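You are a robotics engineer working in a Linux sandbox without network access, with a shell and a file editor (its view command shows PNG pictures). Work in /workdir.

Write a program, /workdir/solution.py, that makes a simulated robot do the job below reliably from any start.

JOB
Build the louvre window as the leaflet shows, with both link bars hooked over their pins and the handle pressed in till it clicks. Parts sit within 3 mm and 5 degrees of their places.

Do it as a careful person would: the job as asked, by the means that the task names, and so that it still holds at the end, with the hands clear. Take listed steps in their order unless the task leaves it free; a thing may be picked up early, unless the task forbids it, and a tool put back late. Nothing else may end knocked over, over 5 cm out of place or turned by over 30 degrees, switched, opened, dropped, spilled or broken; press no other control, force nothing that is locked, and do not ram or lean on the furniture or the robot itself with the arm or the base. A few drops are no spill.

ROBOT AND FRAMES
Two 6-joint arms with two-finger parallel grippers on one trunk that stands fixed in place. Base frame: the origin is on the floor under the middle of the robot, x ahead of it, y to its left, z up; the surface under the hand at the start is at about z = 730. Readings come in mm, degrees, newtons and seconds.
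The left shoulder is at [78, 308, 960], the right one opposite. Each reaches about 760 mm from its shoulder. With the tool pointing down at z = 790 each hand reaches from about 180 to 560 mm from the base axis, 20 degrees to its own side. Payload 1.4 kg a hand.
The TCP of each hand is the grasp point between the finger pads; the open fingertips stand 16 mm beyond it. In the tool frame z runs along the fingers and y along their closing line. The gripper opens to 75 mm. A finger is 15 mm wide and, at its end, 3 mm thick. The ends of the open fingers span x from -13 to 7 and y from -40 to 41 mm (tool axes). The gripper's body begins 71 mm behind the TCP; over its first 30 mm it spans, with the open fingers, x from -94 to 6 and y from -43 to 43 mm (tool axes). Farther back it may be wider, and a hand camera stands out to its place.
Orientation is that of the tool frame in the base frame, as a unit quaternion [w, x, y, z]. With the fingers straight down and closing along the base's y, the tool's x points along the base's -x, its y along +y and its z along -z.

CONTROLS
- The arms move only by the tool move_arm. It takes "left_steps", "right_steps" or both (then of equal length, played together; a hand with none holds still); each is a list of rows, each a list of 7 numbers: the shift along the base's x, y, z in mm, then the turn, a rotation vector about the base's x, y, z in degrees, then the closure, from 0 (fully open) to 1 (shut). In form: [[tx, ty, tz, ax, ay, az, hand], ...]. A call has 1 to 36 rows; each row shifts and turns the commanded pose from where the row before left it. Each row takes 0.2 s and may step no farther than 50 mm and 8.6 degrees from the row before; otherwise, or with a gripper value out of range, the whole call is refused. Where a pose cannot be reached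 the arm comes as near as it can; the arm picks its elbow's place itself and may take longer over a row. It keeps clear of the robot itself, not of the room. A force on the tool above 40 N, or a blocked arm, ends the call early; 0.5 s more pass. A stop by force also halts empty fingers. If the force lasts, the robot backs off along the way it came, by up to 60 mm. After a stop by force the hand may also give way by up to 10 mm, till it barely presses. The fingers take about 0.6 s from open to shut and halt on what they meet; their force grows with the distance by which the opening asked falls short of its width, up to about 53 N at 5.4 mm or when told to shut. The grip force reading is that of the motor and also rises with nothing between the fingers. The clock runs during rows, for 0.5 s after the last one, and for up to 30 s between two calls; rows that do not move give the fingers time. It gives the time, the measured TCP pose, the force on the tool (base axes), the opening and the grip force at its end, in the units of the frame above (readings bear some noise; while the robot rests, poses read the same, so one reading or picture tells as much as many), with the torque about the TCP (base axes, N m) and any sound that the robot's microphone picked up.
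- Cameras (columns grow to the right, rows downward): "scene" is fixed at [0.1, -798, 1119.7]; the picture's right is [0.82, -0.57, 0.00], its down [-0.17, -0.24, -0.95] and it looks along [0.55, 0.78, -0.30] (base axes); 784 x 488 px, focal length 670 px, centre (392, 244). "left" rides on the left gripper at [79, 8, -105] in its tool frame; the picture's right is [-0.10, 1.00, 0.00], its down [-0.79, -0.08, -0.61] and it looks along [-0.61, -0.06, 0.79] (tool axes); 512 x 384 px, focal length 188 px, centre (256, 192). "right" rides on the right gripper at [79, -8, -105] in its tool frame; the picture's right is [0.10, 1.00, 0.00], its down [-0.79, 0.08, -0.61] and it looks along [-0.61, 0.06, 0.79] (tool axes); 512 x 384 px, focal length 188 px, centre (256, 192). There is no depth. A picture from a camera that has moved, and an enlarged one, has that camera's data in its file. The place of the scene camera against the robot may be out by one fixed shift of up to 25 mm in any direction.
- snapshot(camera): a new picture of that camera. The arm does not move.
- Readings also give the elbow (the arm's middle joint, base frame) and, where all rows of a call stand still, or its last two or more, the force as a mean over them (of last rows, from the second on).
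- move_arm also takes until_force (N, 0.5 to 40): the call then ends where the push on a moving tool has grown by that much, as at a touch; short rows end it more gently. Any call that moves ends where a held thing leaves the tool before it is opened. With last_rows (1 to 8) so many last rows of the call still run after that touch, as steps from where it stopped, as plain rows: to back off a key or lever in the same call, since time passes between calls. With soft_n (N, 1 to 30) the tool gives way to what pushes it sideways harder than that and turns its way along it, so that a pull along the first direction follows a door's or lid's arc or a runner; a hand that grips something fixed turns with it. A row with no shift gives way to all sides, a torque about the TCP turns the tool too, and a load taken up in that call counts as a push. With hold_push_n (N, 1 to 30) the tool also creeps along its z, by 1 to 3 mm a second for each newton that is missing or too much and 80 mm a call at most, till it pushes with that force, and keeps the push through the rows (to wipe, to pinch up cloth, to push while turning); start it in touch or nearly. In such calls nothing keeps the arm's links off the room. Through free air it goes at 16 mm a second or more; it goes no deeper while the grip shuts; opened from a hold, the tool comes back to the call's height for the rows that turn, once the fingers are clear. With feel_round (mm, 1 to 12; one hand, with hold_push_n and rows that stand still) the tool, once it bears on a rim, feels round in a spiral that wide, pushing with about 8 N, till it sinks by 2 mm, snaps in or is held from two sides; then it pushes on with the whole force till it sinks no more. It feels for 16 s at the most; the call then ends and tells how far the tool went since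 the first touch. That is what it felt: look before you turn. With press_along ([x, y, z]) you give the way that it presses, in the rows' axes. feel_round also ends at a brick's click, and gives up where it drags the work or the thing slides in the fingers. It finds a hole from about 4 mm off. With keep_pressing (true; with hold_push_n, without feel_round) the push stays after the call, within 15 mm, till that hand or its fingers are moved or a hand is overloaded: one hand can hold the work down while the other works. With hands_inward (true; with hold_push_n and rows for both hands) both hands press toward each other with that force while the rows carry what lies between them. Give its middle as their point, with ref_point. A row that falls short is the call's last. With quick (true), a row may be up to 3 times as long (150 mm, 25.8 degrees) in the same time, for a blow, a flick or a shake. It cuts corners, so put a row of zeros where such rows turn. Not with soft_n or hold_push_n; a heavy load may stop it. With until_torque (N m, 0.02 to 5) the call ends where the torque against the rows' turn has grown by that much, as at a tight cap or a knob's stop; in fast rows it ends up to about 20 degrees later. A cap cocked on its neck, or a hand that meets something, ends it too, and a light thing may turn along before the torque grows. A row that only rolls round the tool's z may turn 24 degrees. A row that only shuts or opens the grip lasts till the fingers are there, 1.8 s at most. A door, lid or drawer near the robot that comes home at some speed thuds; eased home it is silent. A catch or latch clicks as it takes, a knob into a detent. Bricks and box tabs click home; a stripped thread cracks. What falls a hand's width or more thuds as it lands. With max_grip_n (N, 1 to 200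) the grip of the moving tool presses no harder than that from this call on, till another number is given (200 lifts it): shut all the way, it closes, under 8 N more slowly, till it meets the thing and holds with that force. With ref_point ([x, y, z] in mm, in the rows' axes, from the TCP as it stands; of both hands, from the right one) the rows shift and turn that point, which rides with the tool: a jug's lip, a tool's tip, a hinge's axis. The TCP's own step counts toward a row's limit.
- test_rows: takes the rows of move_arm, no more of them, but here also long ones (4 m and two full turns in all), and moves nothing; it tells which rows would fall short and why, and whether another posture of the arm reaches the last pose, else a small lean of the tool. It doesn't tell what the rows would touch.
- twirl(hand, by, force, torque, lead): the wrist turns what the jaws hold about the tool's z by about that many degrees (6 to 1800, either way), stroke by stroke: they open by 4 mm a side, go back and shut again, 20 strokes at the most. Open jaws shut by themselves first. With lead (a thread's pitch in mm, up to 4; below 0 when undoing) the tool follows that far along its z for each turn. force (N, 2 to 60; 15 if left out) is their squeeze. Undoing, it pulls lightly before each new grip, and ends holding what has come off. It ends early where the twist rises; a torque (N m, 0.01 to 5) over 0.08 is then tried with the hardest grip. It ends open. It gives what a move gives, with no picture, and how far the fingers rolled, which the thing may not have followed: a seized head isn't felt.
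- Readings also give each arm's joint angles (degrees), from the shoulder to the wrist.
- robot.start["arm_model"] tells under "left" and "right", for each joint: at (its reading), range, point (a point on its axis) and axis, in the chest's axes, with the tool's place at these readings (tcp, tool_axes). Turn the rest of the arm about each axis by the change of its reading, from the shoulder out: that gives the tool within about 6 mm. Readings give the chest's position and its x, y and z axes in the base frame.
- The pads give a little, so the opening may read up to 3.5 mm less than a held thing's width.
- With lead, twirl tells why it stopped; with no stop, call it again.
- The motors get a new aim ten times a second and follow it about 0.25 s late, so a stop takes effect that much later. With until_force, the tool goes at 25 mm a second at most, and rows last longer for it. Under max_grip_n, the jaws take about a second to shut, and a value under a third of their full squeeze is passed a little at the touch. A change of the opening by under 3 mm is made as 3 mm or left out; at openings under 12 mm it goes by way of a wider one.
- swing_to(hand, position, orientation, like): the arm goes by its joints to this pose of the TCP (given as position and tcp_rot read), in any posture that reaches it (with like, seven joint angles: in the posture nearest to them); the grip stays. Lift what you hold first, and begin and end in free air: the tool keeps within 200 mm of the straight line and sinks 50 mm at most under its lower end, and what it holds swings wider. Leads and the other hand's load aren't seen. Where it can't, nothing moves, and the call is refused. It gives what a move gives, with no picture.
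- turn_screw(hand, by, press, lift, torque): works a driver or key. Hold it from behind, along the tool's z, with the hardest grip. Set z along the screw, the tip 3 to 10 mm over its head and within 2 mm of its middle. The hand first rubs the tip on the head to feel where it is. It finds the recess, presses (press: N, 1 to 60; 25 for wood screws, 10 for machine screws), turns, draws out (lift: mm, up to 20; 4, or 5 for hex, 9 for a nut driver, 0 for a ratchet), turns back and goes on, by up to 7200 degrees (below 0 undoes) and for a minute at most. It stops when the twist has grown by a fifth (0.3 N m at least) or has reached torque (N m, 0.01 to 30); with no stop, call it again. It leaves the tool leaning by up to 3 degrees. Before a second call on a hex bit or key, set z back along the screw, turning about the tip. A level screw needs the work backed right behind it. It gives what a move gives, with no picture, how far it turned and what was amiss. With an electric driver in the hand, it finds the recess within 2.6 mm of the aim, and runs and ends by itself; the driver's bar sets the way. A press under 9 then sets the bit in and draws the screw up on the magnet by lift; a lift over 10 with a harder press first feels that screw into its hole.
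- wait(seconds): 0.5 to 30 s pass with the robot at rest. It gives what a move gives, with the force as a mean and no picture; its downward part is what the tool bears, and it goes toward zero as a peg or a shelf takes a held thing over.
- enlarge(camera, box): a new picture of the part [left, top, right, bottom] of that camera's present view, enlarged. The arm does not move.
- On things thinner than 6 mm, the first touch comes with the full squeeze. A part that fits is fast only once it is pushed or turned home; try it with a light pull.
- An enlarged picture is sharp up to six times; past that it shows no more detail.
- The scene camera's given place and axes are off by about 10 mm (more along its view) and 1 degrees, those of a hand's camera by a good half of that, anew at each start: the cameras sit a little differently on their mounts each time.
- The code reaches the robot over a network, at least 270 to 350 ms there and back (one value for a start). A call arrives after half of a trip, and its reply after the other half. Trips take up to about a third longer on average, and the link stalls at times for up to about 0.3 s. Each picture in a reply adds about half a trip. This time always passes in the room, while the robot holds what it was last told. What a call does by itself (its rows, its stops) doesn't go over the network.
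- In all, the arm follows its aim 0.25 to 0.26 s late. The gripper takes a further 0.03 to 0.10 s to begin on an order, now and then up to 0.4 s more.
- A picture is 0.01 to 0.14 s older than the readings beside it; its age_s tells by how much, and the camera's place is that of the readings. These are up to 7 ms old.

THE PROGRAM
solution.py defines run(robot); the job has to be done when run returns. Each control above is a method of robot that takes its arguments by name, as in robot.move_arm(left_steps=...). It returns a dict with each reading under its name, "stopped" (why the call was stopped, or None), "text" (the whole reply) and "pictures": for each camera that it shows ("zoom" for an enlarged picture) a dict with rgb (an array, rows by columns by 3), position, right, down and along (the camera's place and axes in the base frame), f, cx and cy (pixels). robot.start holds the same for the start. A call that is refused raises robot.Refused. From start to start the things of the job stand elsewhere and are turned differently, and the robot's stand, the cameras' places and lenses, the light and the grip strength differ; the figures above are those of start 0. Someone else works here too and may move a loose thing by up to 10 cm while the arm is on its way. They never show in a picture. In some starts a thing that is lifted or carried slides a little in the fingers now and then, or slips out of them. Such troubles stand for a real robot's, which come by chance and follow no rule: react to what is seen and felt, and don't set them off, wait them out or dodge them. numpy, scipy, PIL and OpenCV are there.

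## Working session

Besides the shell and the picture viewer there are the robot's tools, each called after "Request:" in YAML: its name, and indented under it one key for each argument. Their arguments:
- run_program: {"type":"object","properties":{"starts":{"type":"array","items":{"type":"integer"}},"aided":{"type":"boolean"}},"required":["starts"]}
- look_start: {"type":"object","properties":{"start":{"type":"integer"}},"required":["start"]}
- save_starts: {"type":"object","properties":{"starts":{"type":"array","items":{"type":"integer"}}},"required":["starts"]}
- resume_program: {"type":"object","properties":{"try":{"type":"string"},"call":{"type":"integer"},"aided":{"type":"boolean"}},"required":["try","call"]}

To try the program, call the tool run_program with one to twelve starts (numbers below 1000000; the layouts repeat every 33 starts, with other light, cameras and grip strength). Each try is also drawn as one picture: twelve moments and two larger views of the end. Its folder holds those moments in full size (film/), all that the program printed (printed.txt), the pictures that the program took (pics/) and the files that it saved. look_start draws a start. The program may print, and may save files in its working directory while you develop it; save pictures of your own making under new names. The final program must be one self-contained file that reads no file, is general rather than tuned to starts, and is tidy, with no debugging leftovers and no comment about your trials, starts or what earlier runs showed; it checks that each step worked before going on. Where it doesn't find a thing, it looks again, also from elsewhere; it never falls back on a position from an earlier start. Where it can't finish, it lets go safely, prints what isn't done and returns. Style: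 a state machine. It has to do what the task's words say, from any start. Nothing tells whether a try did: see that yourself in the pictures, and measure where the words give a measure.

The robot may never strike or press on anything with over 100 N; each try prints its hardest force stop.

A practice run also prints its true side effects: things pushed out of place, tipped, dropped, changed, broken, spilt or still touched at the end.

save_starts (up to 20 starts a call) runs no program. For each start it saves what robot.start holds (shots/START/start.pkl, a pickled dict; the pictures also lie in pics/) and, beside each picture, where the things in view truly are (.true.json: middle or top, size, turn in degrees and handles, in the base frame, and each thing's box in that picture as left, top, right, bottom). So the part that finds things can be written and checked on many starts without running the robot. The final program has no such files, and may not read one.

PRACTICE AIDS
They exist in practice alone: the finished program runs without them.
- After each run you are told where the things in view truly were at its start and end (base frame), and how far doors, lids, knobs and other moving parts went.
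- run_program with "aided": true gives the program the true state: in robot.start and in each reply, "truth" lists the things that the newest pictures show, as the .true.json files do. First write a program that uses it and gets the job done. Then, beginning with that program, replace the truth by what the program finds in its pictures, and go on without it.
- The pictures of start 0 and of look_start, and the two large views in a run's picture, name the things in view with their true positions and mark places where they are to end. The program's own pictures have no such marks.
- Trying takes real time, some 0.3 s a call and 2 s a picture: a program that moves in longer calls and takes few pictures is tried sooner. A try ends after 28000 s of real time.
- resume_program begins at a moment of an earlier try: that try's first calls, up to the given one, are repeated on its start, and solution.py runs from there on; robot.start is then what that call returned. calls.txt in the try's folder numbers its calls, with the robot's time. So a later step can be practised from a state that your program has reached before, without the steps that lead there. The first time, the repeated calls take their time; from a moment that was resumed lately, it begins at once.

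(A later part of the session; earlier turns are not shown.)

```bash
cd /workdir; cat src/g_plans.py
```

```text
# ---------------------------------------------------------------- grasps and plans

FINGERTIP, BACK_OFF = 16.0, 48.0
HANDOVER_COST, DRAG_COST = 120.0, 300.0
SWAY = np.array([(x, y, 1.5, 0) for x in (-3.5, 3.5) for y in (-3.5, 3.5)])
PAD = np.array([0.0, 0.0, 9.0])
CLOSING = {"x": turn("z", 90) @ turn("x", 180), "y": turn("x", 180), "z": turn("x", 90)}
Pinch = collections.namedtuple("Pinch", "centre axis width angles beyond cost roll", defaults=[8])


class Kind:
    """A kind of part: its shape, the turns that leave it the same, and the ways to hold it.

    A pinch has the pads close on a point along an axis, from several angles, with the tips so far beyond the point;
    they may meet the part askew by up to roll, and so scoop up the edge of one that lies flat.
    The part comes out of its rack by lift. It is measured at rise above its seat, and its tips begin to go in at
    entry above it; it is pressed home with one of the forces (N) after the other. Its twins are poses that look much
    like it. It counts as seen where pictures bear out the share sure of its outline.
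    """

    def __init__(self, name, shape, symmetries, pinches, lift, rise, entry, tips, forces=(7, 12), twins=(), sure=SURE):
        self.name, self.shape, self.symmetries = name, shape, np.reshape(symmetries, (-1, 4, 4))
        self.lift, self.rise, self.entry, self.tips = lift, rise, entry, np.array(tips, float)
        self.forces, self.twins, self.sure = forces, twins, sure
        rows = [(S @ shift(*pinch.centre) @ CLOSING[pinch.axis] @ turn("y", angle) @ turn("z", flip)
                 @ shift(0, 0, pinch.beyond - FINGERTIP), pinch.width, pinch.cost, pinch.roll)
                for pinch in pinches for S in self.symmetries for angle in pinch.angles for flip in (0, 180)]
        grasps, widths, costs, rolls = map(np.array, zip(*rows))
        keep = np.zeros(len(rows), bool)
        keep[np.unique(grasps.round(2).reshape(-1, 16) + 0.0, axis=0, return_index=True)[1]] = True
        keep &= Thing(shape, np.eye(4)).clearance(carry(grasps, hand_balls(widths + 2))) > 0
        self.grasps, self.widths, self.costs, self.rolls = grasps[keep], widths[keep], costs[keep], rolls[keep]

    def pairs(self):
        """For each two grasps, the cost of having both on the part at once."""
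        return np.array([self.beside(grasp) for grasp in self.grasps])

    def beside(self, grasp):
        """For each grasp, the cost of taking it while another hand has this one."""
        room = hand_room(carry(inv(grasp) @ self.grasps, hand_balls(self.widths + 16)))
        facing = self.grasps[:, :3, 2] @ grasp[:3, 2]
        return np.where((room > 3) & (facing < 0.55), 8 * np.maximum(14 - room, 0) + 20 * np.maximum(facing, 0), np.inf)


@functools.cache
def hand_field():
    """Distances from a hand with any opening up to 50 mm, on a grid of 4 mm in the tool's axes."""
    balls = hand_balls(np.array([8, 30, 50])).reshape(-1, 4)
    points = block(*(np.arange(-a, b, 4) for a, b in ((140, 148), (100, 104), (240, 60))))
    return np.concatenate([(cdist(some, balls[:, :3]) - balls[:, 3]).min(1)
                           for some in np.array_split(points, 40)]).reshape(72, 51, 75)


def hand_room(balls):
    """The least distance from a hand to each set of balls, which are given in its tool's axes."""
    cells = np.clip(((balls[..., :3] + [140, 100, 240]) / 4).round().astype(int), 0, [71, 50, 74])
    outside = norm(balls[..., :3] + [140, 100, 240] - 4 * cells)
    inside = hand_field()[cells[..., 0], cells[..., 1], cells[..., 2]].clip(0)
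    return (np.hypot(inside, outside) - balls[..., 3]).min(-1)


AROUND, ABOVE = range(0, 360, 15), range(-60, 61, 12)
CLIPS = Kind("clip", CLIP, np.eye(4), [
    Pinch((0, 0, 36), "x", 32.5, AROUND, 7, 0), Pinch((0, 0, 27), "x", 32.5, AROUND, 7, 12),
    Pinch((0, 0, 44), "x", 32.5, AROUND, 7, 12),
    Pinch((-1, 0, PIN_Z), "x", 30.5, AROUND, 7, 25), Pinch((-7, 0, 60), "x", 19, AROUND, 7, 25),
    Pinch((-7, 0, 5), "x", 19, AROUND, 7, 25),
    Pinch((-7, 0, 77), "y", 12, range(-108, 109, 12), 9, 0), Pinch((10, 0, 34), "y", 16, range(0, 360, 30), 7, 10),
    Pinch((-7, 0, 6), "y", 12, range(135, 286, 15), 7, 10)], lift=30, rise=58, entry=26, tips=[(12, 0, 14)],
    twins=[shift(x, 0, 45) @ turn(axis, 180) @ shift(-x, 0, -45) for axis, x in (("x", 0), ("y", -7), ("z", -7))])
SLATS = Kind("slat", SLAT, turn("z", [[0], [180]]) @ shift(0, 0, 50) @ turn("x", [0, 180]) @ shift(0, 0, -50), [
    Pinch((0, 0, 82), "y", 5, ABOVE, 14, 0), Pinch((35, 0, 82), "y", 5, ABOVE, 14, 25),
    Pinch((70, 0, 82), "y", 5, ABOVE, 14, 70), Pinch((86, 0, 50), "y", 5, (-120, -90, -60, 60, 90, 120), 14, 80),
    *(Pinch((x, 0, 89), "y", 5, (-40, -20, 0, 20, 40), 7, 70 + x, 40) for x in (0, 30, 60, 85)),
    *(Pinch((94, 0, z), "y", 5, range(50, 131, 20), 7, 150, 40) for z in (50, 78))],
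    lift=50, rise=108, entry=86, tips=[(-105, 0, 0), (105, 0, 0)])
BARS = Kind("link bar", BAR, turn("z", [0, 180]), [
    Pinch((44, 0, 18), "y", 4, ABOVE, 6, 0), Pinch((32, 0, 18), "y", 4, ABOVE, 6, 5),
    Pinch((56, 0, 18), "y", 4, ABOVE, 6, 12), Pinch((0, 0, 14), "y", 4, range(0, 360, 30), 7, 0),
    Pinch((0, 0, 12), "z", 24, range(-30, 211, 30), 2, 30)],
    lift=25, rise=46, entry=19, tips=[(-SOCKET_PITCH, 0, 0), (SOCKET_PITCH, 0, 0)], sure=0.48)
HANDLES = Kind("handle", HANDLE, turn("z", np.arange(0, 360, 20)), [
    Pinch((0, 0, 62), "y", 17, range(0, 121, 15), 9, 0), Pinch((0, 0, 20), "y", 8, (90, 120, 150, 180), 5, 20)],
    lift=28, rise=36, entry=BUSH_TOP - HANDLE_Z, tips=[(0, 0, 0)], forces=(22, 28, 34, 34), sure=0.5)

Step = collections.namedtuple("Step", "kind seat name")
STEPS = (
    [Step(CLIPS, shift(side * JAMB, y, 5) @ turn("z", 90 - 90 * side), f"a clip in the jamb {word} the bush")
     for side, word in ((-1, "without"), (1, "with")) for y in (SOCKET_PITCH, 0, -SOCKET_PITCH)]
    + [Step(SLATS, shift(0, y, 9), "a slat") for y in (SOCKET_PITCH, 0, -SOCKET_PITCH)]
    + [Step(BARS, shift(side * BAR_X, 0, PIN_Z + 8 - NOTCH_TOP) @ turn("z", 90), "a link bar") for side in (-1, 1)]
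    + [Step(HANDLES, shift(*BUSH, HANDLE_Z), "the handle")])
Pick = collections.namedtuple("Pick", "cost arm part grasp width opening")
Drag = collections.namedtuple("Drag", "cost arm part tool motion")


class Planner(Scene):
    """Chooses grasps, and the hands that a part goes through on the way to its seat."""

    def strain(self, arm, q):
        """The cost of postures near the joints' limits; the first axis runs over the poses of one movement."""
        return np.nan_to_num(70 * np.exp(-arm.room(q).min(0) / 6), nan=np.inf)

    def placings(self, arm, step, grasps, widths, skip=()):
        """The cost of seating the part with each grasp, in each of its equal poses."""
        seats = self.frame.T @ step.seat @ step.kind.symmetries
        tools, widths = seats @ grasps[:, None], np.repeat(widths[:, None], len(seats), 1)
        lean = np.degrees(np.arccos(np.clip(-tools[..., 2, 2], -1, 1)))
        lifts = shift(0, 0, np.array([0, 0.5, 1]) * step.kind.rise)[:, None, None]
        q = arm.ik(np.concatenate([lifts @ tools, [tools @ shift(0, 0, -35)]]), margin=0)
        costs = self.strain(arm, q) + lean ** 2 / 40 + np.where(lean > 66, np.inf, 0)
        if step.kind is CLIPS:
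            costs += 15 * (grasps[:, 0, 0] < 0)[:, None]
        if step.kind is HANDLES:
            costs[costs > np.sort(costs, 1)[:, 1:2]] = np.inf
        open_ = np.isfinite(costs)
        q = q[:, open_]
        balls = arm.balls(q, widths[open_] + 10)
        pressing = q[0] + arm.yielding(q[0], -step.kind.forces[-2] * UP, arm.fk(q[0])[..., :3, 3])
        room = np.min([self.clearance(balls, skip, 6).min(0), arm.own_room(q, balls).min(0), 3 * arm.room(pressing),
                       arm.own_room(pressing, arm.balls(pressing, widths[open_])) - 3], 0)
        costs[open_] += np.where(room > 0.5, 6 * np.maximum(6 - room, 0), np.inf)
        costs[open_] += 8 * np.maximum(np.abs(pressing - q[0]).max(1) - 11, 0)
        return costs

    def urgent(self, step):
        """The parts that go first: those over the frame or the seat, and those that were lost outside their rack."""
        shape = step.kind.shape
        seat = Thing(shape, self.frame.T @ step.seat)
        racks = [thing.centre[:2] for thing in self.things if thing.shape is RACKS.get(shape)]
        return [part for part in self.loose(shape) if seat.clearance(part.balls) < 10
                or np.abs(put(inv(self.frame.T), part.balls[:, :3])[:, :2]).max(1).min() < JAMB
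                or racks and not part.merit and norm(racks - part.centre[:2]).min() > 25]

    def prospects(self, step):
        """For each arm and grasp, the cost of getting the part seated from there, with up to three handovers."""
        kind, skip = step.kind, self.urgent(step)
        values = {arm: self.placings(arm, step, kind.grasps, kind.widths, skip).min(1) + kind.costs
                  for arm in self.arms}
        for _ in range(3):
            passed = {arm: (kind.pairs + values[self.other(arm)]).min(1) for arm in self.arms}
            values = {arm: np.minimum(values[arm], HANDOVER_COST + kind.costs + passed[arm]) for arm in self.arms}
        return values

    def pickings(self, arm, kind, part, values):
        """The best way for the arm to pick the part up, given what each grasp is worth afterwards; or None.

        It shuns ways on which the frame hides the part from the hand's camera.
        """
        index, roll, lift = grid(np.flatnonzero(np.isfinite(values)), np.arange(-40, 41, 8), (0, 2, 4))
        index, roll, lift = (each[np.abs(roll) <= kind.rolls[index.astype(int)]] for each in (index, roll, lift))
        index, scoop = index.astype(int), np.maximum(np.abs(roll) - 8, 0)
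        tools = shift(0, 0, lift) @ part.T @ kind.grasps[index] @ shift(*PAD) @ turn("x", roll) @ shift(*-PAD)
        hanging = put(tools @ inv(kind.grasps[index]), part.shape.corners)[..., 2].min(1)
        rise = kind.lift + np.maximum(part.corners[:, 2].min() - hanging, 0) * (scoop > 0)
        away = [tools @ shift(0, 0, -back) for back in (0, 14, BACK_OFF)]
        q = arm.ik(np.array([*away, shift(0, 0, rise) @ tools]), margin=0)
        costs = values[index] + self.strain(arm, q) + 30 * (1 + tools[:, 2, 2]) + 1.2 * np.abs(roll) + 9 * lift
        costs += scoop + self.random.uniform(0, 25 * part.failures, len(costs))
        best = np.flatnonzero(np.isfinite(costs) & (tools[:, 2, 2] < 0))
        best = best[np.argsort(costs[best])[:500]]
        index, tools, q, costs = index[best], tools[best], q[:, best], costs[best]
        eyes = (tools @ shift(0, 0, -BACK_OFF) @ arm.mount())[:, None, :3, 3]
        costs += 300 * (self.frame.distance(np.linspace(part.corners, eyes, 30)[2:]).min(0) < 0).mean(1)
        widths, soft, picks = kind.widths[index] + 0.4 * scoop[best], self.loose(CLIP), []
        for margin, cost in ((12, 0), (7, 12), (4, 35)) if len(best) else ():
            balls = arm.balls(q[[0, 0, 1, 2]], widths + 2 * margin * np.array([[0], [1], [1], [1]]))
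            hard = self.clearance(balls, [part, *soft], 0).min(0)
            beside = self.apart(balls[1] + SWAY[:, None, None], [part, *soft], 0).min(0)
            others = np.min([np.full(len(best), 30)]
                            + [thing.clearance(balls, 4).min(0) for thing in soft if thing is not part], 0)
            total = costs + cost - 28 * beside + 14 * np.maximum(4 - others, 0)
            total[(hard < -1.2) | (others < -2.5) | (arm.own_room(q[[0, 0, 1, 2]], balls).min(0) < 0)] = np.inf
            k = total.argmin()
            if np.isfinite(total[k]):
                picks.append(Pick(total[k], arm, part, inv(part.T) @ tools[k], kind.widths[index[k]],
                                  widths[k] + 2 * margin))
        return min(picks, key=lambda pick: pick.cost, default=None)

    def burden(self, part):
        """The cost of taking a part that others lie on, or that was hard to make out or to pick."""
        raised = np.array([part.balls + [0, 0, h, 0] for h in (0, 6, 14, 24)])
        rooms = [thing.clearance(raised) for thing in self.loose(part.shape) if thing is not part]
        covered = sum(room[1:].min() < min(room[0] - 1.5, -1) for room in rooms)
        return 150 * covered + 400 * max(SURE + 0.08 - part.merit, 0) + 60 * part.failures

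    def choose(self, step, parts):
        """The best pick for a step among these parts, or a drag that makes a better one possible; or None."""
        def cost(plan):
            return plan.cost + self.burden(plan.part) if plan else np.inf

        values, pairs = self.prospects(step), list(itertools.product(self.arms, parts))
        plans = [self.pickings(arm, step.kind, part, values[arm]) for arm, part in pairs]
        dbg.log("picks", [(p.arm.side, p.part.centre.round(), int(p.cost), int(self.burden(p.part))) for p in plans if p])  #DEV
        if step.kind is not SLATS and all(not plan or plan.cost > values[plan.arm].min() + DRAG_COST for plan in plans):
            plans += [self.plan_drag(arm, step.kind, part, values[arm]) for arm, part in pairs]
            dbg.log("drags", [(p.arm.side, p.part.centre.round(), int(p.cost), gap(p.motion @ p.tool, p.tool)[[0, 1, 5]]) for p in plans[len(pairs):] if p])  #DEV
        return min(plans, key=cost, default=None)

    def comfort(self, arm, balls, skip):
        """The cost of leaving a part's balls at places where they are hemmed in or hard to reach."""
        x, y, _ = np.moveaxis(balls[..., :3].mean(-2), -1, 0)
        far = np.hypot(x - arm.base()[0, 3], y - arm.base()[1, 3]) - 480
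        return 4 * (35 - self.apart(balls, skip, 35)) + np.maximum([far, 300 - x, (-400 - y) / 2], 0).sum(0)

    def hardship(self, arm, kind, part, values, motions):
        """Roughly what it would cost to pick a part up after each of these motions over the table."""
        tools = part.T @ kind.grasps
        index = np.flatnonzero((tools[:, 2, 2] < -0.75) & (np.abs(tools[:, 2, 1]) < 0.3))
        tools = shift(0, 0, 8) @ motions[:, None] @ tools[index]
        costs = values[index] + self.strain(arm, arm.ik(np.array([tools, tools @ shift(0, 0, -BACK_OFF)])))
        near = np.nonzero(np.isfinite(costs))
        hands = carry(tools[near], hand_balls(kind.widths[index[near[1]]] + 20)[:, ::3])
        costs[near] += 25 * (6 - self.apart(hands, [part], 6))
        return costs.min(1, initial=700)

    def drags(self, arm, kind, part, values):
        """Paths along which a part can be dragged, and what each costs till it is picked, further drags included."""
        x, y, spin = grid(np.arange(-175, 176, 25), np.arange(-175, 176, 25), np.arange(-75, 76, 25))
        steps, marks = np.c_[x, y, 0 * x, np.outer(spin, UP)], np.c_[x, y, spin]
        paths = nudge(np.eye(4), np.multiply.outer(np.linspace(0, 1, 9), steps), part.centre)
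        swept = carry(paths[1:], part.balls[::len(part.balls) // 40 + 1] + [0, 0, 1.5, 0])
        bumps = 40 * np.maximum(-self.apart(swept, [part, *self.loose(CLIP)], 1), 0)
        places = 0.4 * self.comfort(arm, swept[-1], [part]) + bumps[-1]
        direct = later = places + self.hardship(arm, kind, part, values, paths[-1])
        hops = cdist(marks, marks)
        hops = np.where(hops < 40, 0.25 * hops + 0.2 * places, np.inf)
        for _ in range(12):
            later = np.minimum(later, (hops + later).min(1))
        costs = np.minimum(direct, later + DRAG_COST / 2) + bumps.max(0) + 0.3 * norm(marks * [1, 1, 1.5])
        return paths[:, norm(marks) > 0], costs[norm(marks) > 0]

    def plan_drag(self, arm, kind, part, values, count=12000):
        """The best way to drag and turn a part into the open, with the shut fingertips on top of it; or None."""
        balls = part.balls[self.random.integers(len(part.balls), size=count)]
        fingers = np.c_[self.random.normal(size=(count, 2)) * self.random.uniform(0, 1.5, (count, 1)), -np.ones(count)]
        tips = heading(fingers, self.random.normal(size=(count, 3)), balls[:, :3] + balls[:, 3:] * UP)
        tools = tips @ shift(0, 0, -FINGERTIP)
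        q = arm.ik(shift(0, 0, [[35], [3]]) @ tools)
        able = np.flatnonzero(np.isfinite(q[..., 0]).all(0))[:1000]
        hand, light = arm.balls(q[:, able], 0.0), [part, *self.loose(CLIP)]
        able = able[np.minimum(self.clearance(hand, light, 3) - 2, self.apart(hand, most=1)).min(0) > 0]
        if not len(able):
            return None
        paths, efforts = self.drags(arm, kind, part, values)
        efforts += self.random.uniform(0, 30 * part.failures, len(efforts))
        some = np.argsort(efforts)[(600 * self.random.random(count) ** 3).astype(int)]
        able = self.random.choice(able, count)
        paths, tools = paths[::2, some], tools[able]
        q = arm.ik(shift(0, 0, 3) @ paths @ tools)
        costs = efforts[some] + self.strain(arm, q) + 80 * (1 + tools[:, 2, 2]) + norm(balls[able, :3] - part.centre)
        for k in np.argsort(costs)[:min(500, np.isfinite(costs).sum())]:
            hand = arm.balls(q[:, k], 0.0)
            if min(self.clearance(hand, light).min() - 2, arm.own_room(q[:, k], hand).min() - 8) > 0:
                return Drag(costs[k] + DRAG_COST / 2, arm, part, tools[k], paths[-1, k])
        return None

    def plan_lay_down(self, arm, count=40000):
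        """A tool pose at which the held part touches a free part of the table and lies as low as it can."""
        part = arm.held
        parts = pose(Rotation.random(count, self.random).as_matrix()) @ shift(*-part.shape.centre)
        balls = carry(parts, part.shape.balls[::len(part.shape.balls) // 40 + 1])
        heights = -(balls[..., 2] - balls[..., 3]).min(1)
        x, y = self.random.uniform([300, -480], [620, 480], (count, 2)).T
        tools = shift(x, y, TABLE + heights) @ parts @ inv(arm.grip)
        q = arm.ik(shift(0, 0, [[0], [45]]) @ tools)
        hand = carry(tools, hand_balls(arm.width + 16)[::6])
        costs = self.strain(arm, q) + 4 * heights
        costs[(hand[..., 2] - hand[..., 3]).min(1) <= TABLE + 3] = np.inf
        best = np.argsort(costs)[:min(600, np.isfinite(costs).sum())]
        costs = costs[best] + self.comfort(arm, carry(tools[best] @ arm.grip, part.shape.balls), [])
        for k in best[np.argsort(costs)]:
            hand = self.balls(arm, q[:, k], arm.width + 16, load=False)
            if min(self.clearance(hand).min(), arm.own_room(q[:, k], hand).min()) > 2:
                return tools[k]
        raise Setback("there is no free place on the table")

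    def meeting(self, giver, kind, grasp, width):
        """Joint angles at which the other hand can come in to this grasp on the giver's part, with their cost."""
        taker, count = self.other(giver), 30000
        axes = Rotation.random(count, self.random).as_matrix()
        places = self.random.uniform([250, -170, TABLE + 130], [480, 200, TABLE + 300], (count, 3))
        parts = pose(axes, places) @ shift(*-kind.shape.centre)
        parts = parts[np.isfinite(giver.ik(parts @ inv(giver.grip), margin=6)[:, 0])]
        ways = shift(0, 0, [[0], [-BACK_OFF]])
        gives, takes = giver.ik(parts @ inv(giver.grip) @ ways, margin=6), taker.ik(parts @ grasp @ ways, margin=6)
        costs = (self.strain(giver, gives) + self.strain(taker, takes) + 0.2 * (parts[:, 2, 3] - TABLE)
                 + 0.2 * (norm(gives[0] - giver.q) + norm(takes[0] - Calibration.USUAL)))
        for k in np.argsort(costs)[:min(60, np.isfinite(costs).sum())]:
            one, two = self.balls(giver, gives[:, k]), taker.balls(takes[:, k], width + 24)
            links = sum(map(len, LINK_BALLS))
            apart = min(between(one[0, :links], two[0]), between(two[0, :links], one[0]))
            rooms = [self.clearance(one).min(), self.clearance(two).min(), apart - 10, between(one[0], two[1]) + 12,
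                     giver.own_room(gives[:, k], one).min() + 20, taker.own_room(takes[:, k], two).min() + 20]
            if min(rooms) > 25:
                return costs[k], gives[0, k], takes[1, k]
        return None

    def plan_handover(self, giver, step):
        """The other hand's grasp, its width, and the joint angles of both arms as that hand comes in."""
        kind, plans = step.kind, []
        costs = kind.beside(inv(giver.grip)) + self.prospects(step)[self.other(giver)]
        for tried, k in enumerate(np.argsort(costs)[:min(24, np.isfinite(costs).sum())]):
            if plans and tried >= 5:
                break
            meeting = self.meeting(giver, kind, kind.grasps[k], kind.widths[k])
            if meeting:
                plans.append((costs[k] + meeting[0], kind.grasps[k], kind.widths[k], *meeting[1:]))
        if not plans:
            raise Setback(f"the {kind.name} can't be passed to the other hand")
        return min(plans, key=lambda plan: plan[0])[1:]
```

```bash
cd /workdir; cat src/f_scene.py; sed -n 1,175p src/h_skills.py
```

```text
# ---------------------------------------------------------------- finding things

WORKPLACE = np.array([400.0, 50.0, TABLE + 30])
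UNKNOWN = Shape([block((150, 900), (-900, 900), (0, 125)), block((500, 900), (-900, 900), (0, 190)),
                 block((570, 900), (-900, 900), (0, 270))], 900)
LOW_THINGS = Shape([block((150, 900), (-900, 900), (0, 110))], 900)
OUTSKIRTS = Shape([block((150, 900), (-900, -600), (0, 110)), block((150, 900), (580, 900), (0, 110)),
                   block((660, 900), (360, 900), (0, 270)), block((840, 900), (-900, 900), (0, 400))], 900)
FLAT_DOUBT = np.array([15, 15, 0.01, 0.01, 0.01, 8])
IN_RACK = np.array([3, 3.5, 2, 0.6, 0.6, 0.9])
SURE, GLIMPSED = 0.62, 0.35


def levelled(T):
    """The nearest pose that stands flat on the table."""
    return heading(UP, T[:3, 0], [*T[:2, 3], TABLE])


class Scene(Body):
    """Finds the frame and the parts, and keeps track of them."""

    def __init__(self, robot):
        super().__init__(robot)
        self.forget()

    def forget(self):
        """Starts with nothing known of the table, and keeps the arms above all that may be on it."""
        self.frame, self.unknown = None, Thing(UNKNOWN, shift(0, 0, TABLE))
        self.things = [Thing(PLATFORM, shift(0, 0, TABLE)), self.unknown, Thing(OUTSKIRTS, shift(0, 0, TABLE))]
        self.calibration, self.wide_views = Calibration(self.arms), []

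    def loose(self, shape):
        return [thing for thing in self.things if thing.shape is shape and thing.seat is None]

    def seated(self):
        return [thing for thing in self.things if thing.seat is not None]

    def move_frame(self, T):
        self.frame.T = T
        for part in self.seated():
            part.T = T @ part.seat

    def solids(self):
        """The things that pictures show as modelled, held ones included."""
        things = self.things + [arm.held for arm in self.arms if arm.held]
        return [thing for thing in things if thing.shape not in (UNKNOWN, LOW_THINGS, OUTSKIRTS, *RACKS.values())]

    def visit(self, wishes):
        """Takes arms to where they see points: {arm: (points, distances, cost of the directions and joint angles)}."""
        goals = {arm: REST for arm in self.arms if arm not in wishes}
        for arm, wish in wishes.items():
            other = self.other(arm)
            q = np.array([0.0, 0, 90, 80, 90, 0]) if other in wishes and other not in goals else goals.get(other)
            goals[arm] = self.vantage(arm, *wish, [self.balls(other, q)], skip=[self.unknown])
            if goals[arm] is None:
                raise Setback(f"the {arm.side} hand finds no place to look from")
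        self.travel(goals)

    def tour(self, points, distances, count):
        """Takes arms, one stop after the other, to see their points from directions far apart: {arm: points}."""
        earlier = {arm: [] for arm in points}

        def cost(arm):
            whim = self.random.normal(0, 40, 3)
            return lambda directions, q: 200 * (1 - directions[:, 2]) + directions @ whim - 320 * np.minimum(
                cdist(directions, [-UP, *earlier[arm]]).min(1), 0.75)

        for _ in range(count):
            self.visit({arm: (points[arm], distances, cost(arm)) for arm in points})
            for arm in points:
                earlier[arm].append(unit(arm.camera(arm.motors)[:3, 3] - points[arm].mean(0)))
            yield

    # -- the frame

    def match_frame(self, view, seeds):
        """The frame as one picture shows it, allowing for a camera that is some degrees off; sets the view's pose."""
        light = view.unblocked(np.log(cv2.GaussianBlur(view.image[..., 2], (0, 0), 1.2) + 12))

        def score(poses):
            bright, dark = np.split(view.probe(light, poses, FRAME_MARKS), 2, axis=1)
            contrast = np.clip(np.nan_to_num(bright - dark), -0.2, 0.35 * FRAME_WEIGHTS ** 0.7) @ FRAME_WEIGHTS ** 0.7
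            tilt = np.degrees(norm(poses[:, :2, 2]))
            sunk = put(inv(poses), view.eye)[:, 2] - (view.eye[2] - TABLE)
            return contrast - (tilt / 5) ** 2 - (sunk / 20) ** 2

        poses, scores = seeds, score(seeds)
        for count, reach in ((150, 14), (30, 7)):
            poses = distinct(poses, scores, count, reach)
            poses, scores = hunt(score, [view], FRAME, poses, reach, [40, 40, 30, 8, 8, 8], self.random, keep=20)
        trials = []
        for T in distinct(poses, scores, 3, 15):
            rate = Outline(view, Thing(FRAME, T)).rater(1.3)
            poses, scores = hunt(lambda poses: 10 * score(poses) + rate(poses), [view], FRAME, np.array([T] * 12),
                                 6, [20, 20, 20, 4, 4, 4], self.random, width=20, keep=4)
            trials.append((scores[0], poses[0]))
        T = max(trials, key=lambda trial: trial[0])[1]
        level = levelled(T)
        view.T = level @ inv(T) @ view.T
        adjust([view], [Thing(FRAME, level)], [Belief(view, [15, 15, 15, 3, 3, 3])], (2, 2, 2, 1.5))
        dbg.log("match", [int(t[0]) for t in trials])  #DEV
        return level

    def find_frame(self, view):
        """Looks for the frame anywhere in front of the robot; the brass bush tells which way round it lies.

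        Returns its pose, either way round, or None.
        """
        view.T = view.arm.camera(view.motors)
        x, y, yaw = grid(np.arange(-180, 181, 12), np.arange(-240, 241, 12), np.arange(0, 180, 5))
        frame = Thing(FRAME, self.match_frame(view, shift(WORKPLACE[0] + x, WORKPLACE[1] + y, TABLE) @ turn("z", yaw)))
        share, length = support(adjust([view], [frame], [], (2,)))
        spots = [put(frame.T @ turn("z", yaw), rod("z", BUSH, [(FRAME_TOP + 5, 5)], 8)) for yaw in (0, 180)]
        colours = [sample(view.image, view.pixels(spot)).mean(0) + 5 for spot in spots]
        brass = [np.log(green / blue) for _, green, blue in colours]
        dbg.log("frame", share, length, brass, frame.T[:3, 3])  #DEV
        if share < 0.62 or length < 950:
            return None
        if abs(brass[0] - brass[1]) > 0.3 and view.shows(spots[np.argmax(brass)]).all():
            self.frame = Thing(FRAME, frame.T @ turn("z", 180 * np.argmax(brass)))
            self.frame.merit = 1.0
            self.things.append(self.frame)
        return frame.T

    def orient(self, view, landmarks, rough=False):
        """Sets a view's pose by things whose places are known, and returns their outlines.

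        A rough search, for the frame, allows for a camera that is some centimetres off.
        """
        view.T = view.arm.camera(view.motors)
        if rough:
            slips = self.random.normal(size=(6000, 6)) * [15, 15, 12, 4, 4, 4]
            view.T = self.frame.T @ inv(self.match_frame(view, nudge(self.frame.T, slips, view.eye))) @ view.T
        return register(view, landmarks, (2 if rough else 4) * CAMERA_DOUBT, self.random, self.solids())

    def sight(self, view, landmark, rough=False):
        """Calibrates with a view of a landmark; tells whether the landmark was seen well enough for that."""
        outlines = self.orient(view, [landmark], rough)
        share, length = support(outlines)
        dbg.log("sight", view.arm.side, view.n, "%.2f %d" % (share, length), gap(view.T, view.arm.camera(view.motors)))  #DEV
        if share < 0.6 or length < 4.5 * landmark.shape.radius:
            return False
        self.calibration.add(outlines[0])
        self.calibration.solve()
        return True

    def sight_fingers(self, arm):
        """Finds how the camera sits on the hand from a picture of the open fingers."""
        tips = Thing(fingertips(arm.opening), np.eye(4))
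        view = self.look(arm, put(arm.tool, np.vstack(tips.shape.solids)))
        view.T, view.blocked[:] = arm.mount(), 9999
        rate = Outline(view, tips).rater(1.5)
        poses, _ = hunt(rate, [view], tips.shape, np.array([tips.T] * 10), 2.5, [3, 3, 4, 0.4, 0.4, 0.4], self.random)
        view.T = inv(poses[0]) @ view.T
        outlines = adjust([view], [tips], [Belief(view, [2, 2, 2, 0.3, 0.3, 0.3])], (1, 1, 0.7, 0.7))
        dbg.log("fingers", arm.side, support(outlines), gap(view.T, arm.mount()))  #DEV
        if support(outlines)[0] > 0.7:
            self.calibration.add(outlines[0], on_hand=True)
            self.calibration.solve()

    def locate_frame(self):
        """Finds the frame, and calibrates both arms by seeing it in many postures."""
        def wish(arm, points, distances, x, y):
            earlier = np.array([arm.q] + [sighting[0] for sighting in self.calibration.sightings[arm]])
            best, variety = unit([x, -y * arm.sign, 0.85]), 2 * bool(self.frame)
            return points, distances, lambda directions, q: (220 * norm(directions - best)
                                                             - variety * np.minimum(cdist(q, earlier).min(1), 85))

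        points = WORKPLACE + block((-170, 170), (-200, 200), [0])
        for lean in [(-0.1, 0.45), (0.1, 0.7), (-0.4, 0.45), (0, 0.2)] * 3:
            distances = (300, 400) if self.frame else (380, 460)
            self.visit({arm: wish(arm, points, distances, *lean) for arm in (self.right, self.left)})
            views = [self.look(arm) for arm in (self.right, self.left)]
            self.wide_views += views
            for view in views:
                T = self.frame.T if self.frame else self.find_frame(view)
                if T is not None:
                    points = put(T, block((-140, 140), (-140, 140), [FRAME_TOP]))
            if self.frame:
                for view in views:
                    self.sight(view, self.frame, rough=True) or self.sight(view, self.frame, rough=True)
                if min(map(len, self.calibration.sightings.values())) >= 4:
                    return
        raise Setback("the frame can't be seen well enough")

    # -- the parts

    def refresh(self, views):
        for view in views:
            view.T = view.arm.camera(view.motors)
        return views

    def find_standing(self, views, shape, xs, ys, yaws, limit, least, widths, height=0.0, doubt=FLAT_DOUBT):
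        """Things that stand upright, at about a known height, anywhere in a part of the table."""
        x, y, yaw = grid(xs, ys, yaws)
        seeds = shift(x, y, TABLE + height) @ turn("z", yaw)
        merit = tint(views, shape.colour, seeds, shape.spots)
        seeds = seeds[np.argsort(-merit)[:8000]]
        for thing in self.solids():
            seeds = seeds[thing.distance(put(seeds, shape.spots[::3])).min(1, initial=9) > 0]

        def prior(poses):
            return -((poses[:, 2, 3] - TABLE - height) / 25) ** 2 - 3 * (1 - poses[:, 2, 2])

        found = search(views, shape, seeds, doubt, widths, limit, least, self.random, prior)
        dbg.log("standing", shape.colour, [(gap(t.T, shift(0, 0, 0)), round(float(t.score), 2)) for t in found])  #DEV
        return found

    def find_racked(self, views, shape, low, high, limit):
        """Slats or bars that stand on edge in their rack, in a part of the table."""
        found = self.find_standing(views, shape, np.arange(low[0], high[0], 12), np.arange(low[1], high[1], 4),
                                   np.arange(-21, 22, 3), limit, 0.1, (4, 3, 1.5), 6.0, [15, 15, 2, 0.01, 0.01, 5])
        for part in found:
            refit(views, part, IN_RACK * [4, 0.4, 0.5, 0.3, 0.3, 0.5], self.random, part.T[:3, :3])
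        return found

    def confirm(self, views, parts, doubt):
        """Fits the parts' edges to the views; returns the new ones that the views bear out, each with its merit."""
        beliefs = [Belief(view, CAMERA_DOUBT) for view in views] + [Belief(part, doubt) for part in parts]
        outlines = adjust(views, parts, beliefs, (2, 2, 1.5, 1.5), self.solids())
        for part in parts:
            share, length = support(outlines, part)
            part.merit = share * min(1, length / (6 * part.shape.radius))
            dbg.log("stray", part.centre, "%.2f %.2f %d" % (part.score, share, length), part.T[2, :3])  #DEV
        dbg.fit("strays", outlines, None, None)  #DEV
        return [part for part in parts if part.merit > 0.4 and not any(
            np.mean(each.distance(part.balls[:, :3]) < 12) > 0.6 for each in self.things if each.shape is part.shape)]

    def find_fallen(self, views, shape, low, high, limit, found):
        """Parts that lie any way up in a part of the table, besides those found; things of like colour are left out."""
        look, alike = (FALLEN_BAR, (FRAME, SLAT, CLIP)) if shape is BAR else (shape, ())
        known = [thing for thing in self.solids()
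                 if thing.shape.colour == shape.colour or thing.shape in (LEAFLET, PLATFORM, *alike)]
        rest = [view.without(known + found, [SLAT] * (shape is SLAT)) for view in views]
        if shape.colour == "dark":
            seeds, widths = tumbled(rest, look, low, high, self.solids(), self.random), (3, 1.5)
        else:
            seeds, widths = strewn(rest, look, low, high, self.random), (5, 2.5, 1.2)
        slats = [thing for thing in known + found if thing.shape is SLAT]
        parts = search(rest, look, seeds, [10, 10, 8, 20, 20, 20], widths, limit + 1 - len(found),
                       0.35 if shape is SLAT else 0.45, self.random, lambda poses: resting(shape, poses, slats))
        for part in parts:
            part.shape = shape
            if shape is SLAT:
                refit(views, part, np.array([4, 8, 8, 12, 4, 4]), self.random, part.T[:3, :3], self.solids())
        return self.confirm(views, parts, [3, 3, 3, 8, 8, 8])

    def find_strays(self, views, shape, low, high, limit):
        """Parts in a part of the table, in their rack or not; they replace those there that are at all in doubt."""
        old = [part for part in self.loose(shape)
               if part.merit < 1 and (low < part.centre[:2]).all() and (part.centre[:2] < high).all()]
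        self.things, found = [thing for thing in self.things if thing not in old], []
        if shape in RACKS:
            limit = max(limit - sum(part.merit >= SURE for part in self.loose(shape)), 1)
            rest = [view.without([thing for thing in self.things if thing.shape is shape], [SLAT]) for view in views]
            found = self.confirm(views, self.find_racked(rest, shape, low, high, limit), IN_RACK)
        standing = [part for part in found if shape is BAR or part.merit > 0.7]
        if len(standing) < limit:
            found += self.find_fallen(views, shape, low, high, limit, standing)
        for part, earlier in itertools.product(found, old):
            if norm(earlier.centre - part.centre) < 25:
                part.merit, part.failures = max(part.merit, min(earlier.merit + 0.12, SURE)), earlier.failures
        self.things += sorted(found, key=lambda part: -part.merit)[:limit]

    def find_tray(self, views):
        """The tray, that way round which the pictures bear out best; the sights of it calibrate the arm."""
        trials = []
        for yaws in (np.arange(-90, 90, 10), np.arange(90, 270, 10)):
            for tray in self.find_standing(self.refresh(views), TRAY, np.arange(260, 640, 14), np.arange(-450, 0, 14),
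                                           yaws, 1, 0.15, (5, 2)):
                beliefs = [Belief(view, 2 * CAMERA_DOUBT) for view in self.refresh(views)] + [Belief(tray, FLAT_DOUBT)]
                for _ in range(2):
                    for view in views:
                        self.orient(view, [tray])
                    outlines = adjust(views, [tray], beliefs, (5, 5, 3, 3, 2, 1.5), self.solids())
                trials.append((support(outlines)[0], tray))
        dbg.log("tray", [round(float(t[0]), 2) for t in trials])  #DEV
        share, tray = max(trials, key=lambda trial: trial[0], default=(0, None))
        if share > 0.5:
            self.things.append(tray)
            for view in views:
                self.sight(view, tray)
            self.find_handle(self.refresh(views), tray)

    def find_handle(self, views, tray):
        """The handle, where it stands in the tray's boss."""
        stand = tray.T @ shift(*BOSS, 6)
        seeds = nudge(stand, self.random.normal(size=(300, 6)) * [1, 1, 1, 4, 4, 0])
        for handle in search(views, HANDLE, seeds, [2, 2, 1, 4, 4, 0.1], (2.5, 1.2), 1, 0.3, self.random,
                             lambda poses: -np.sum((gap(poses, stand) / [10, 10, 10, 30, 30, 99]) ** 2, -1)):
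            dbg.log("handle", gap(handle.T, stand), handle.score)  #DEV
            handle.merit = 1.0
            self.things.append(handle)

    def survey(self):
        """Looks over the table on both sides of the frame and notes all that is on it."""
        near, far = block((170, 480), (-540, -40), [TABLE + 15]), block((440, 780), (-520, -60), [TABLE + 15])
        rack = block((260, 620), (110, 470), [TABLE + 70])
        views = {arm: [] for arm in self.arms}
        for _ in self.tour({self.right: near, self.left: rack}, (340, 420), 3):
            for arm, points in ((self.right, near), (self.left, rack)):
                self.wide_views.append(self.look(arm))
                self.sight(self.wide_views[-1], self.frame)
                views[arm].append(self.look(arm, points))
            views[self.right].append(self.look(self.right, far))
        self.things += self.find_standing(self.refresh(self.wide_views), LEAFLET, np.arange(460, 860, 25),
                                          np.arange(-900, 400, 25), np.arange(-16, 17, 8), 2, 0.33, (14, 6),
                                          doubt=FLAT_DOUBT * [2, 2, 1, 1, 1, 1])
        self.unknown.shape = LOW_THINGS
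        for _ in self.tour({self.right: far}, (290, 380), 2):
            views[self.right].append(self.look(self.right, far))
        self.things.remove(self.unknown)
        self.find_tray(views[self.right])
        for arm, shape, y, count in ((self.left, SLAT, 0, 3), (self.right, BAR, -580, 2)):
            for part in self.find_racked(self.refresh(views[arm]), shape, (260, y), (640, y + 580), count):
                part.merit = 1.0
                self.things += [part, Thing(RACKS[shape], levelled(part.T))]
        self.find_strays(views[self.right], CLIP, np.array([180, -580]), np.array([800, 20]), 6)

    def inspect(self, shape, centre, reach, limit):
        """Looks from three sides for parts of a shape around a point on the table."""
        arm = self.left if centre[1] > self.random.uniform(-30, 120) else self.right
        points = block((-reach, reach), (-reach, reach), [0]) + [*centre[:2], TABLE + 15]
        views = [self.look(arm, points) for _ in self.tour({arm: points}, (130 + reach, 210 + reach), 3)]
        self.find_strays(views, shape, centre[:2] - reach, centre[:2] + reach, limit)

    def relocate_frame(self):
        """Finds the frame again after it has been moved, with all that is seated in it."""
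        points = put(self.frame.T, block((-200, 200), (-200, 200), [FRAME_TOP]))
        x, y, yaw = grid(np.arange(-120, 121, 8), np.arange(-120, 121, 8), np.arange(-40, 41, 4))
        for arm in self.arms:
            for _ in self.tour({arm: points}, (380, 460), 2):
                view = self.look(arm)
                level = self.match_frame(view, self.frame.T @ shift(x, y, 0) @ turn("z", yaw))
                T = arm.camera(arm.motors) @ inv(view.T) @ level
                if support(adjust([view], [Thing(FRAME, level)], [], (2,)))[0] > 0.5:
                    self.move_frame(levelled(T))
                    self.frame.merit = 1.0
                    return
        raise Setback("the frame can't be found again")


# ---------------------------------------------------------------- handling parts

ON_TABLE = np.array([3, 3, 2.5, 2.5, 2.5, 3])
IN_HAND = np.array([4, 0.7, 4, 0.8, 5, 0.8])
IN_AIR = np.array([3, 3, 3, 2.5, 2.5, 2.5])
IN_SEAT = np.array([1.5, 1.5, 3, 2, 2, 2])
SIGHT_DOUBT = np.array([1.0, 1.0, 1.0, 0.3, 0.3, 0.3])
HOVER = 5.0
PECKS = ((0, 0), (0, 1.5), (0, -1.5), (1.3, 0), (-1.3, 0))


def squared(grip, grasp):
    """A part's pose in the hand once the pads have turned it flat and brought it to the middle."""
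    axis = grip[:3, np.abs(grip[1, :3]).argmax()]
    spin = Rotation.align_vectors([[0, np.sign(axis[1]), 0]], [axis])[0].as_rotvec(degrees=True)
    grip = nudge(grip, [0, 0, 0, *spin], PAD)
    return shift(0, -put(grip @ grasp, PAD)[1], 0) @ grip


class Fitter(Planner):
    """Picks parts up, passes them from hand to hand, and seats them."""

    def reach(self, arm, tool):
        """Takes the hand to a pose in free air; the other arm steps aside if it is in the way."""
        other, q = self.other(arm), self.line(arm, tool, tool)[0]
        if between(self.balls(arm, fill([arm.q, q], 12)), self.balls(other)).min() < 60:
            self.travel({other: REST, arm: q})
        else:
            self.travel({arm: q})

    def back_off(self, arm, distance=BACK_OFF):
        """Draws the hand back along its fingers, as far as the arm can."""
        tools = arm.tool @ shift(0, 0, -np.linspace(0, distance, 9))
        self.glide(arm, tools[np.isfinite(arm.ik(tools, margin=-1.5)[:, 0]).cumprod().sum() - 1], speed=20)

    def lift_clear(self, arm, least=0.0):
        """Lifts the hand straight up till it and its load are clear of all things, or as far as the arm can.

        A load that is caught is put back and let go.
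        """
        start, heights = arm.tool, np.arange(least, 130 + 90 * bool(arm.held), 10)
        q = arm.ik(shift(0, 0, heights) @ start, margin=-1)
        q = q[:np.isfinite(q[:, 0]).cumprod().sum()]
        height = heights[np.minimum(self.clearance(self.balls(arm, q)), 12).argmax()] if len(q) else 0
        if height:
            self.glide(arm, shift(0, 0, height) @ start, speed=12)
        if arm.held and arm.tool[2, 3] - start[2, 3] < min(height - 12, height / 2):
            self.glide(arm, start, speed=8, trust=0)
            self.let_go(arm, 8)
            self.frame.merit = 0.0
            raise Setback("the part is caught")

    def release(self, arm, spare=12.0):
        """Opens the hand by so much on each side."""
        arm.held = None
        self.set_fingers(arm, arm.opening + 2 * spare)

    def let_go(self, arm, spare, distance=BACK_OFF):
        """Leaves the held part where it is, and draws the hand back."""
        arm.held.merit = 0.0
        self.things.append(arm.held)
        self.release(arm, spare)
        self.back_off(arm, distance)

    def make_out(self, views, part, twins, doubt, axes=np.eye(3)):
        """Sets a part's pose by the views, if need be turned to a twin's; returns how well they bear it out."""
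        start, trials = part.T, []
        for k, twin in enumerate([np.eye(4), *twins]):
            part.T = start @ twin
            outlines = refit(views, part, doubt, self.random, axes, self.solids())
            share, length = support(outlines)
            trials.append((share * min(length / 100, 1) - 0.04 * bool(k), part.T, outlines))
            if trials[0][0] > 0.8:
                break
        share, part.T, outlines = max(trials, key=lambda trial: trial[0])
        dbg.fit("part %s" % np.round([100 * t[0] for t in trials]), outlines, part, start, self.frame if len(views) > 1 else None)  #DEV
        return share

    def close_in(self, arm, part, grasp, width):
        """Takes the open hand in to the grasp and shuts it."""
        goal, opening = part.T @ grasp, FULL_OPENING * (1 - arm.closure)
        self.settle(arm, goal @ shift(0, 0, -20), goal[:3, 2], within=1.8)
        self.glide(arm, goal, speed=8, trust=0)
        short = -put(inv(goal), arm.tool[:3, 3])[2]
        if short < 6:
            self.set_fingers(arm, 0)
        dbg.log("closed", arm.side, "short %.1f" % short, "width", arm.opening, width, gap(arm.tool, goal))  #DEV
        askew = np.degrees(np.arccos(np.abs(grasp[:3, 1]).max().clip(0, 1)))
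        if short >= 6 or not max(width - 4.5, SHUT) < arm.opening < width + max(3, askew / 5):
            self.set_fingers(arm, opening)
            self.back_off(arm)
            raise Setback("the fingers did not close on the part as they should")
        arm.held, arm.width, arm.grip = part, width, squared(inv(arm.tool) @ part.T, grasp)

    def pick(self, kind, pick):
        """Picks a loose part up, after a last look from just in front of it; tells whether it lay as planned."""
        arm, part, planned = pick.arm, pick.part, pick.part.T
        part.failures += 1
        arm.closure = 1 - pick.opening / FULL_OPENING
        self.reach(arm, part.T @ pick.grasp @ shift(0, 0, -BACK_OFF))
        part.merit = self.make_out([self.look(arm, part.corners)], part, kind.twins,
                                   IN_RACK if kind.shape in RACKS else ON_TABLE)
        if part.merit < max(kind.sure - 0.06 * (part.failures - 1), GLIMPSED):
            part.T, part.merit = planned, 0.0
            raise Setback(f"the {kind.name} is not where it was")
        if norm(gap(part.T @ pick.grasp, planned @ pick.grasp)) > 14:
            return False
        part.merit = 0.0
        self.close_in(arm, part, pick.grasp, pick.width)
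        self.things.remove(part)
        part.failures = 0
        self.lift_clear(arm, kind.lift)
        return True

    def drag(self, drag):
        """Drags a part over the table under the shut fingertips."""
        arm, part = drag.arm, drag.part
        part.failures += 1
        arm.closure = 1.0
        self.reach(arm, shift(0, 0, 35) @ drag.tool)
        self.settle(arm, shift(0, 0, 6) @ drag.tool, -UP, within=2.0)
        self.glide(arm, drag.tool, speed=4, trust=0)
        part.T, part.merit = drag.motion @ part.T, 0.0
        self.bear_down(arm, drag.motion @ drag.tool, 4.0, put(arm.tool, FINGERTIP * UP))
        self.lift_clear(arm, 30)

    def lay_down(self, arm):
        """Lays the held part on a free part of the table."""
        tool = self.plan_lay_down(arm)
        self.reach(arm, shift(0, 0, 45) @ tool)
        self.glide(arm, tool, speed=8, trust=0)
        self.let_go(arm, 8)

    def hand_over(self, giver, step):
        """Passes the held part to the other hand."""
        taker, part = self.other(giver), giver.held
        grasp, width, giving, taking = self.plan_handover(giver, step)
        taker.closure = 1 - (width + 28) / FULL_OPENING
        self.travel({giver: giving, taker: taking})
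        view, felt = self.look(taker, part.corners), part.T
        share = self.make_out([view], part, (), IN_AIR * (1 + part.failures / 2))
        if share < GLIMPSED and not part.failures:
            raise Setback(f"the {step.kind.name} can't be made out in the hand")
        self.close_in(taker, Thing(part.shape, part.T if share > SURE else felt), grasp, width)
        taker.held = part
        self.release(giver)
        self.back_off(giver)

    def side_view(self, arm, postures, points):
        """Joint angles from which the other hand sees points from this hand's side, and is clear of its postures."""
        side, whim = arm.fk(postures[0])[:3, 1], self.random.normal(0, 80 * bool(arm.held.failures), 3)
        q = self.vantage(self.other(arm), points, (220, 400),
                         lambda ways, _: 450 * (1 - np.abs(ways @ side)) + ways @ whim,
                         self.balls(arm, np.array(postures), load=False), skip=self.seated())
        return REST if q is None else q

    def examine(self, arm):
        """Has the other hand look at a held part that may have turned or slid far between the pads."""
        part, watcher, shape = arm.held, self.other(arm), arm.held.shape
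        self.travel({watcher: self.side_view(arm, [arm.q], part.corners)})
        x, z, spin = grid(np.arange(-12, 13, 3), np.arange(-12, 13, 3), np.arange(-90, 91, 3))
        seeds, axes = arm.tool @ nudge(arm.grip, np.c_[x, 0 * x, z, 0 * x, spin, 0 * x], PAD), arm.tool[:3, :3]
        view = self.look(watcher, np.vstack(put(seeds[::20], shape.corners)), margin=0)
        to_tool, pad = inv(arm.tool), inv(arm.grip) @ shift(*PAD)

        def prior(poses):
            return -0.012 * norm(gap(to_tool @ poses @ pad, shift(*PAD)) / (IN_AIR * [2.5, 1, 2.5, 1, 15, 1])) ** 2

        doubt = np.diag(IN_AIR) @ np.kron(np.eye(2), axes.T)
        twins = [inv(part.T) @ found.T for by_colour in (False, True)
                 for found in search([view], shape, seeds, doubt, (3, 1.5), 1, -9, self.random, prior, by_colour)]
        share = self.make_out([view], part, twins, IN_AIR, axes)
        slide = gap(to_tool @ part.T @ pad, shift(*PAD)) * [1, 0, 1, 0, 1, 0]
```

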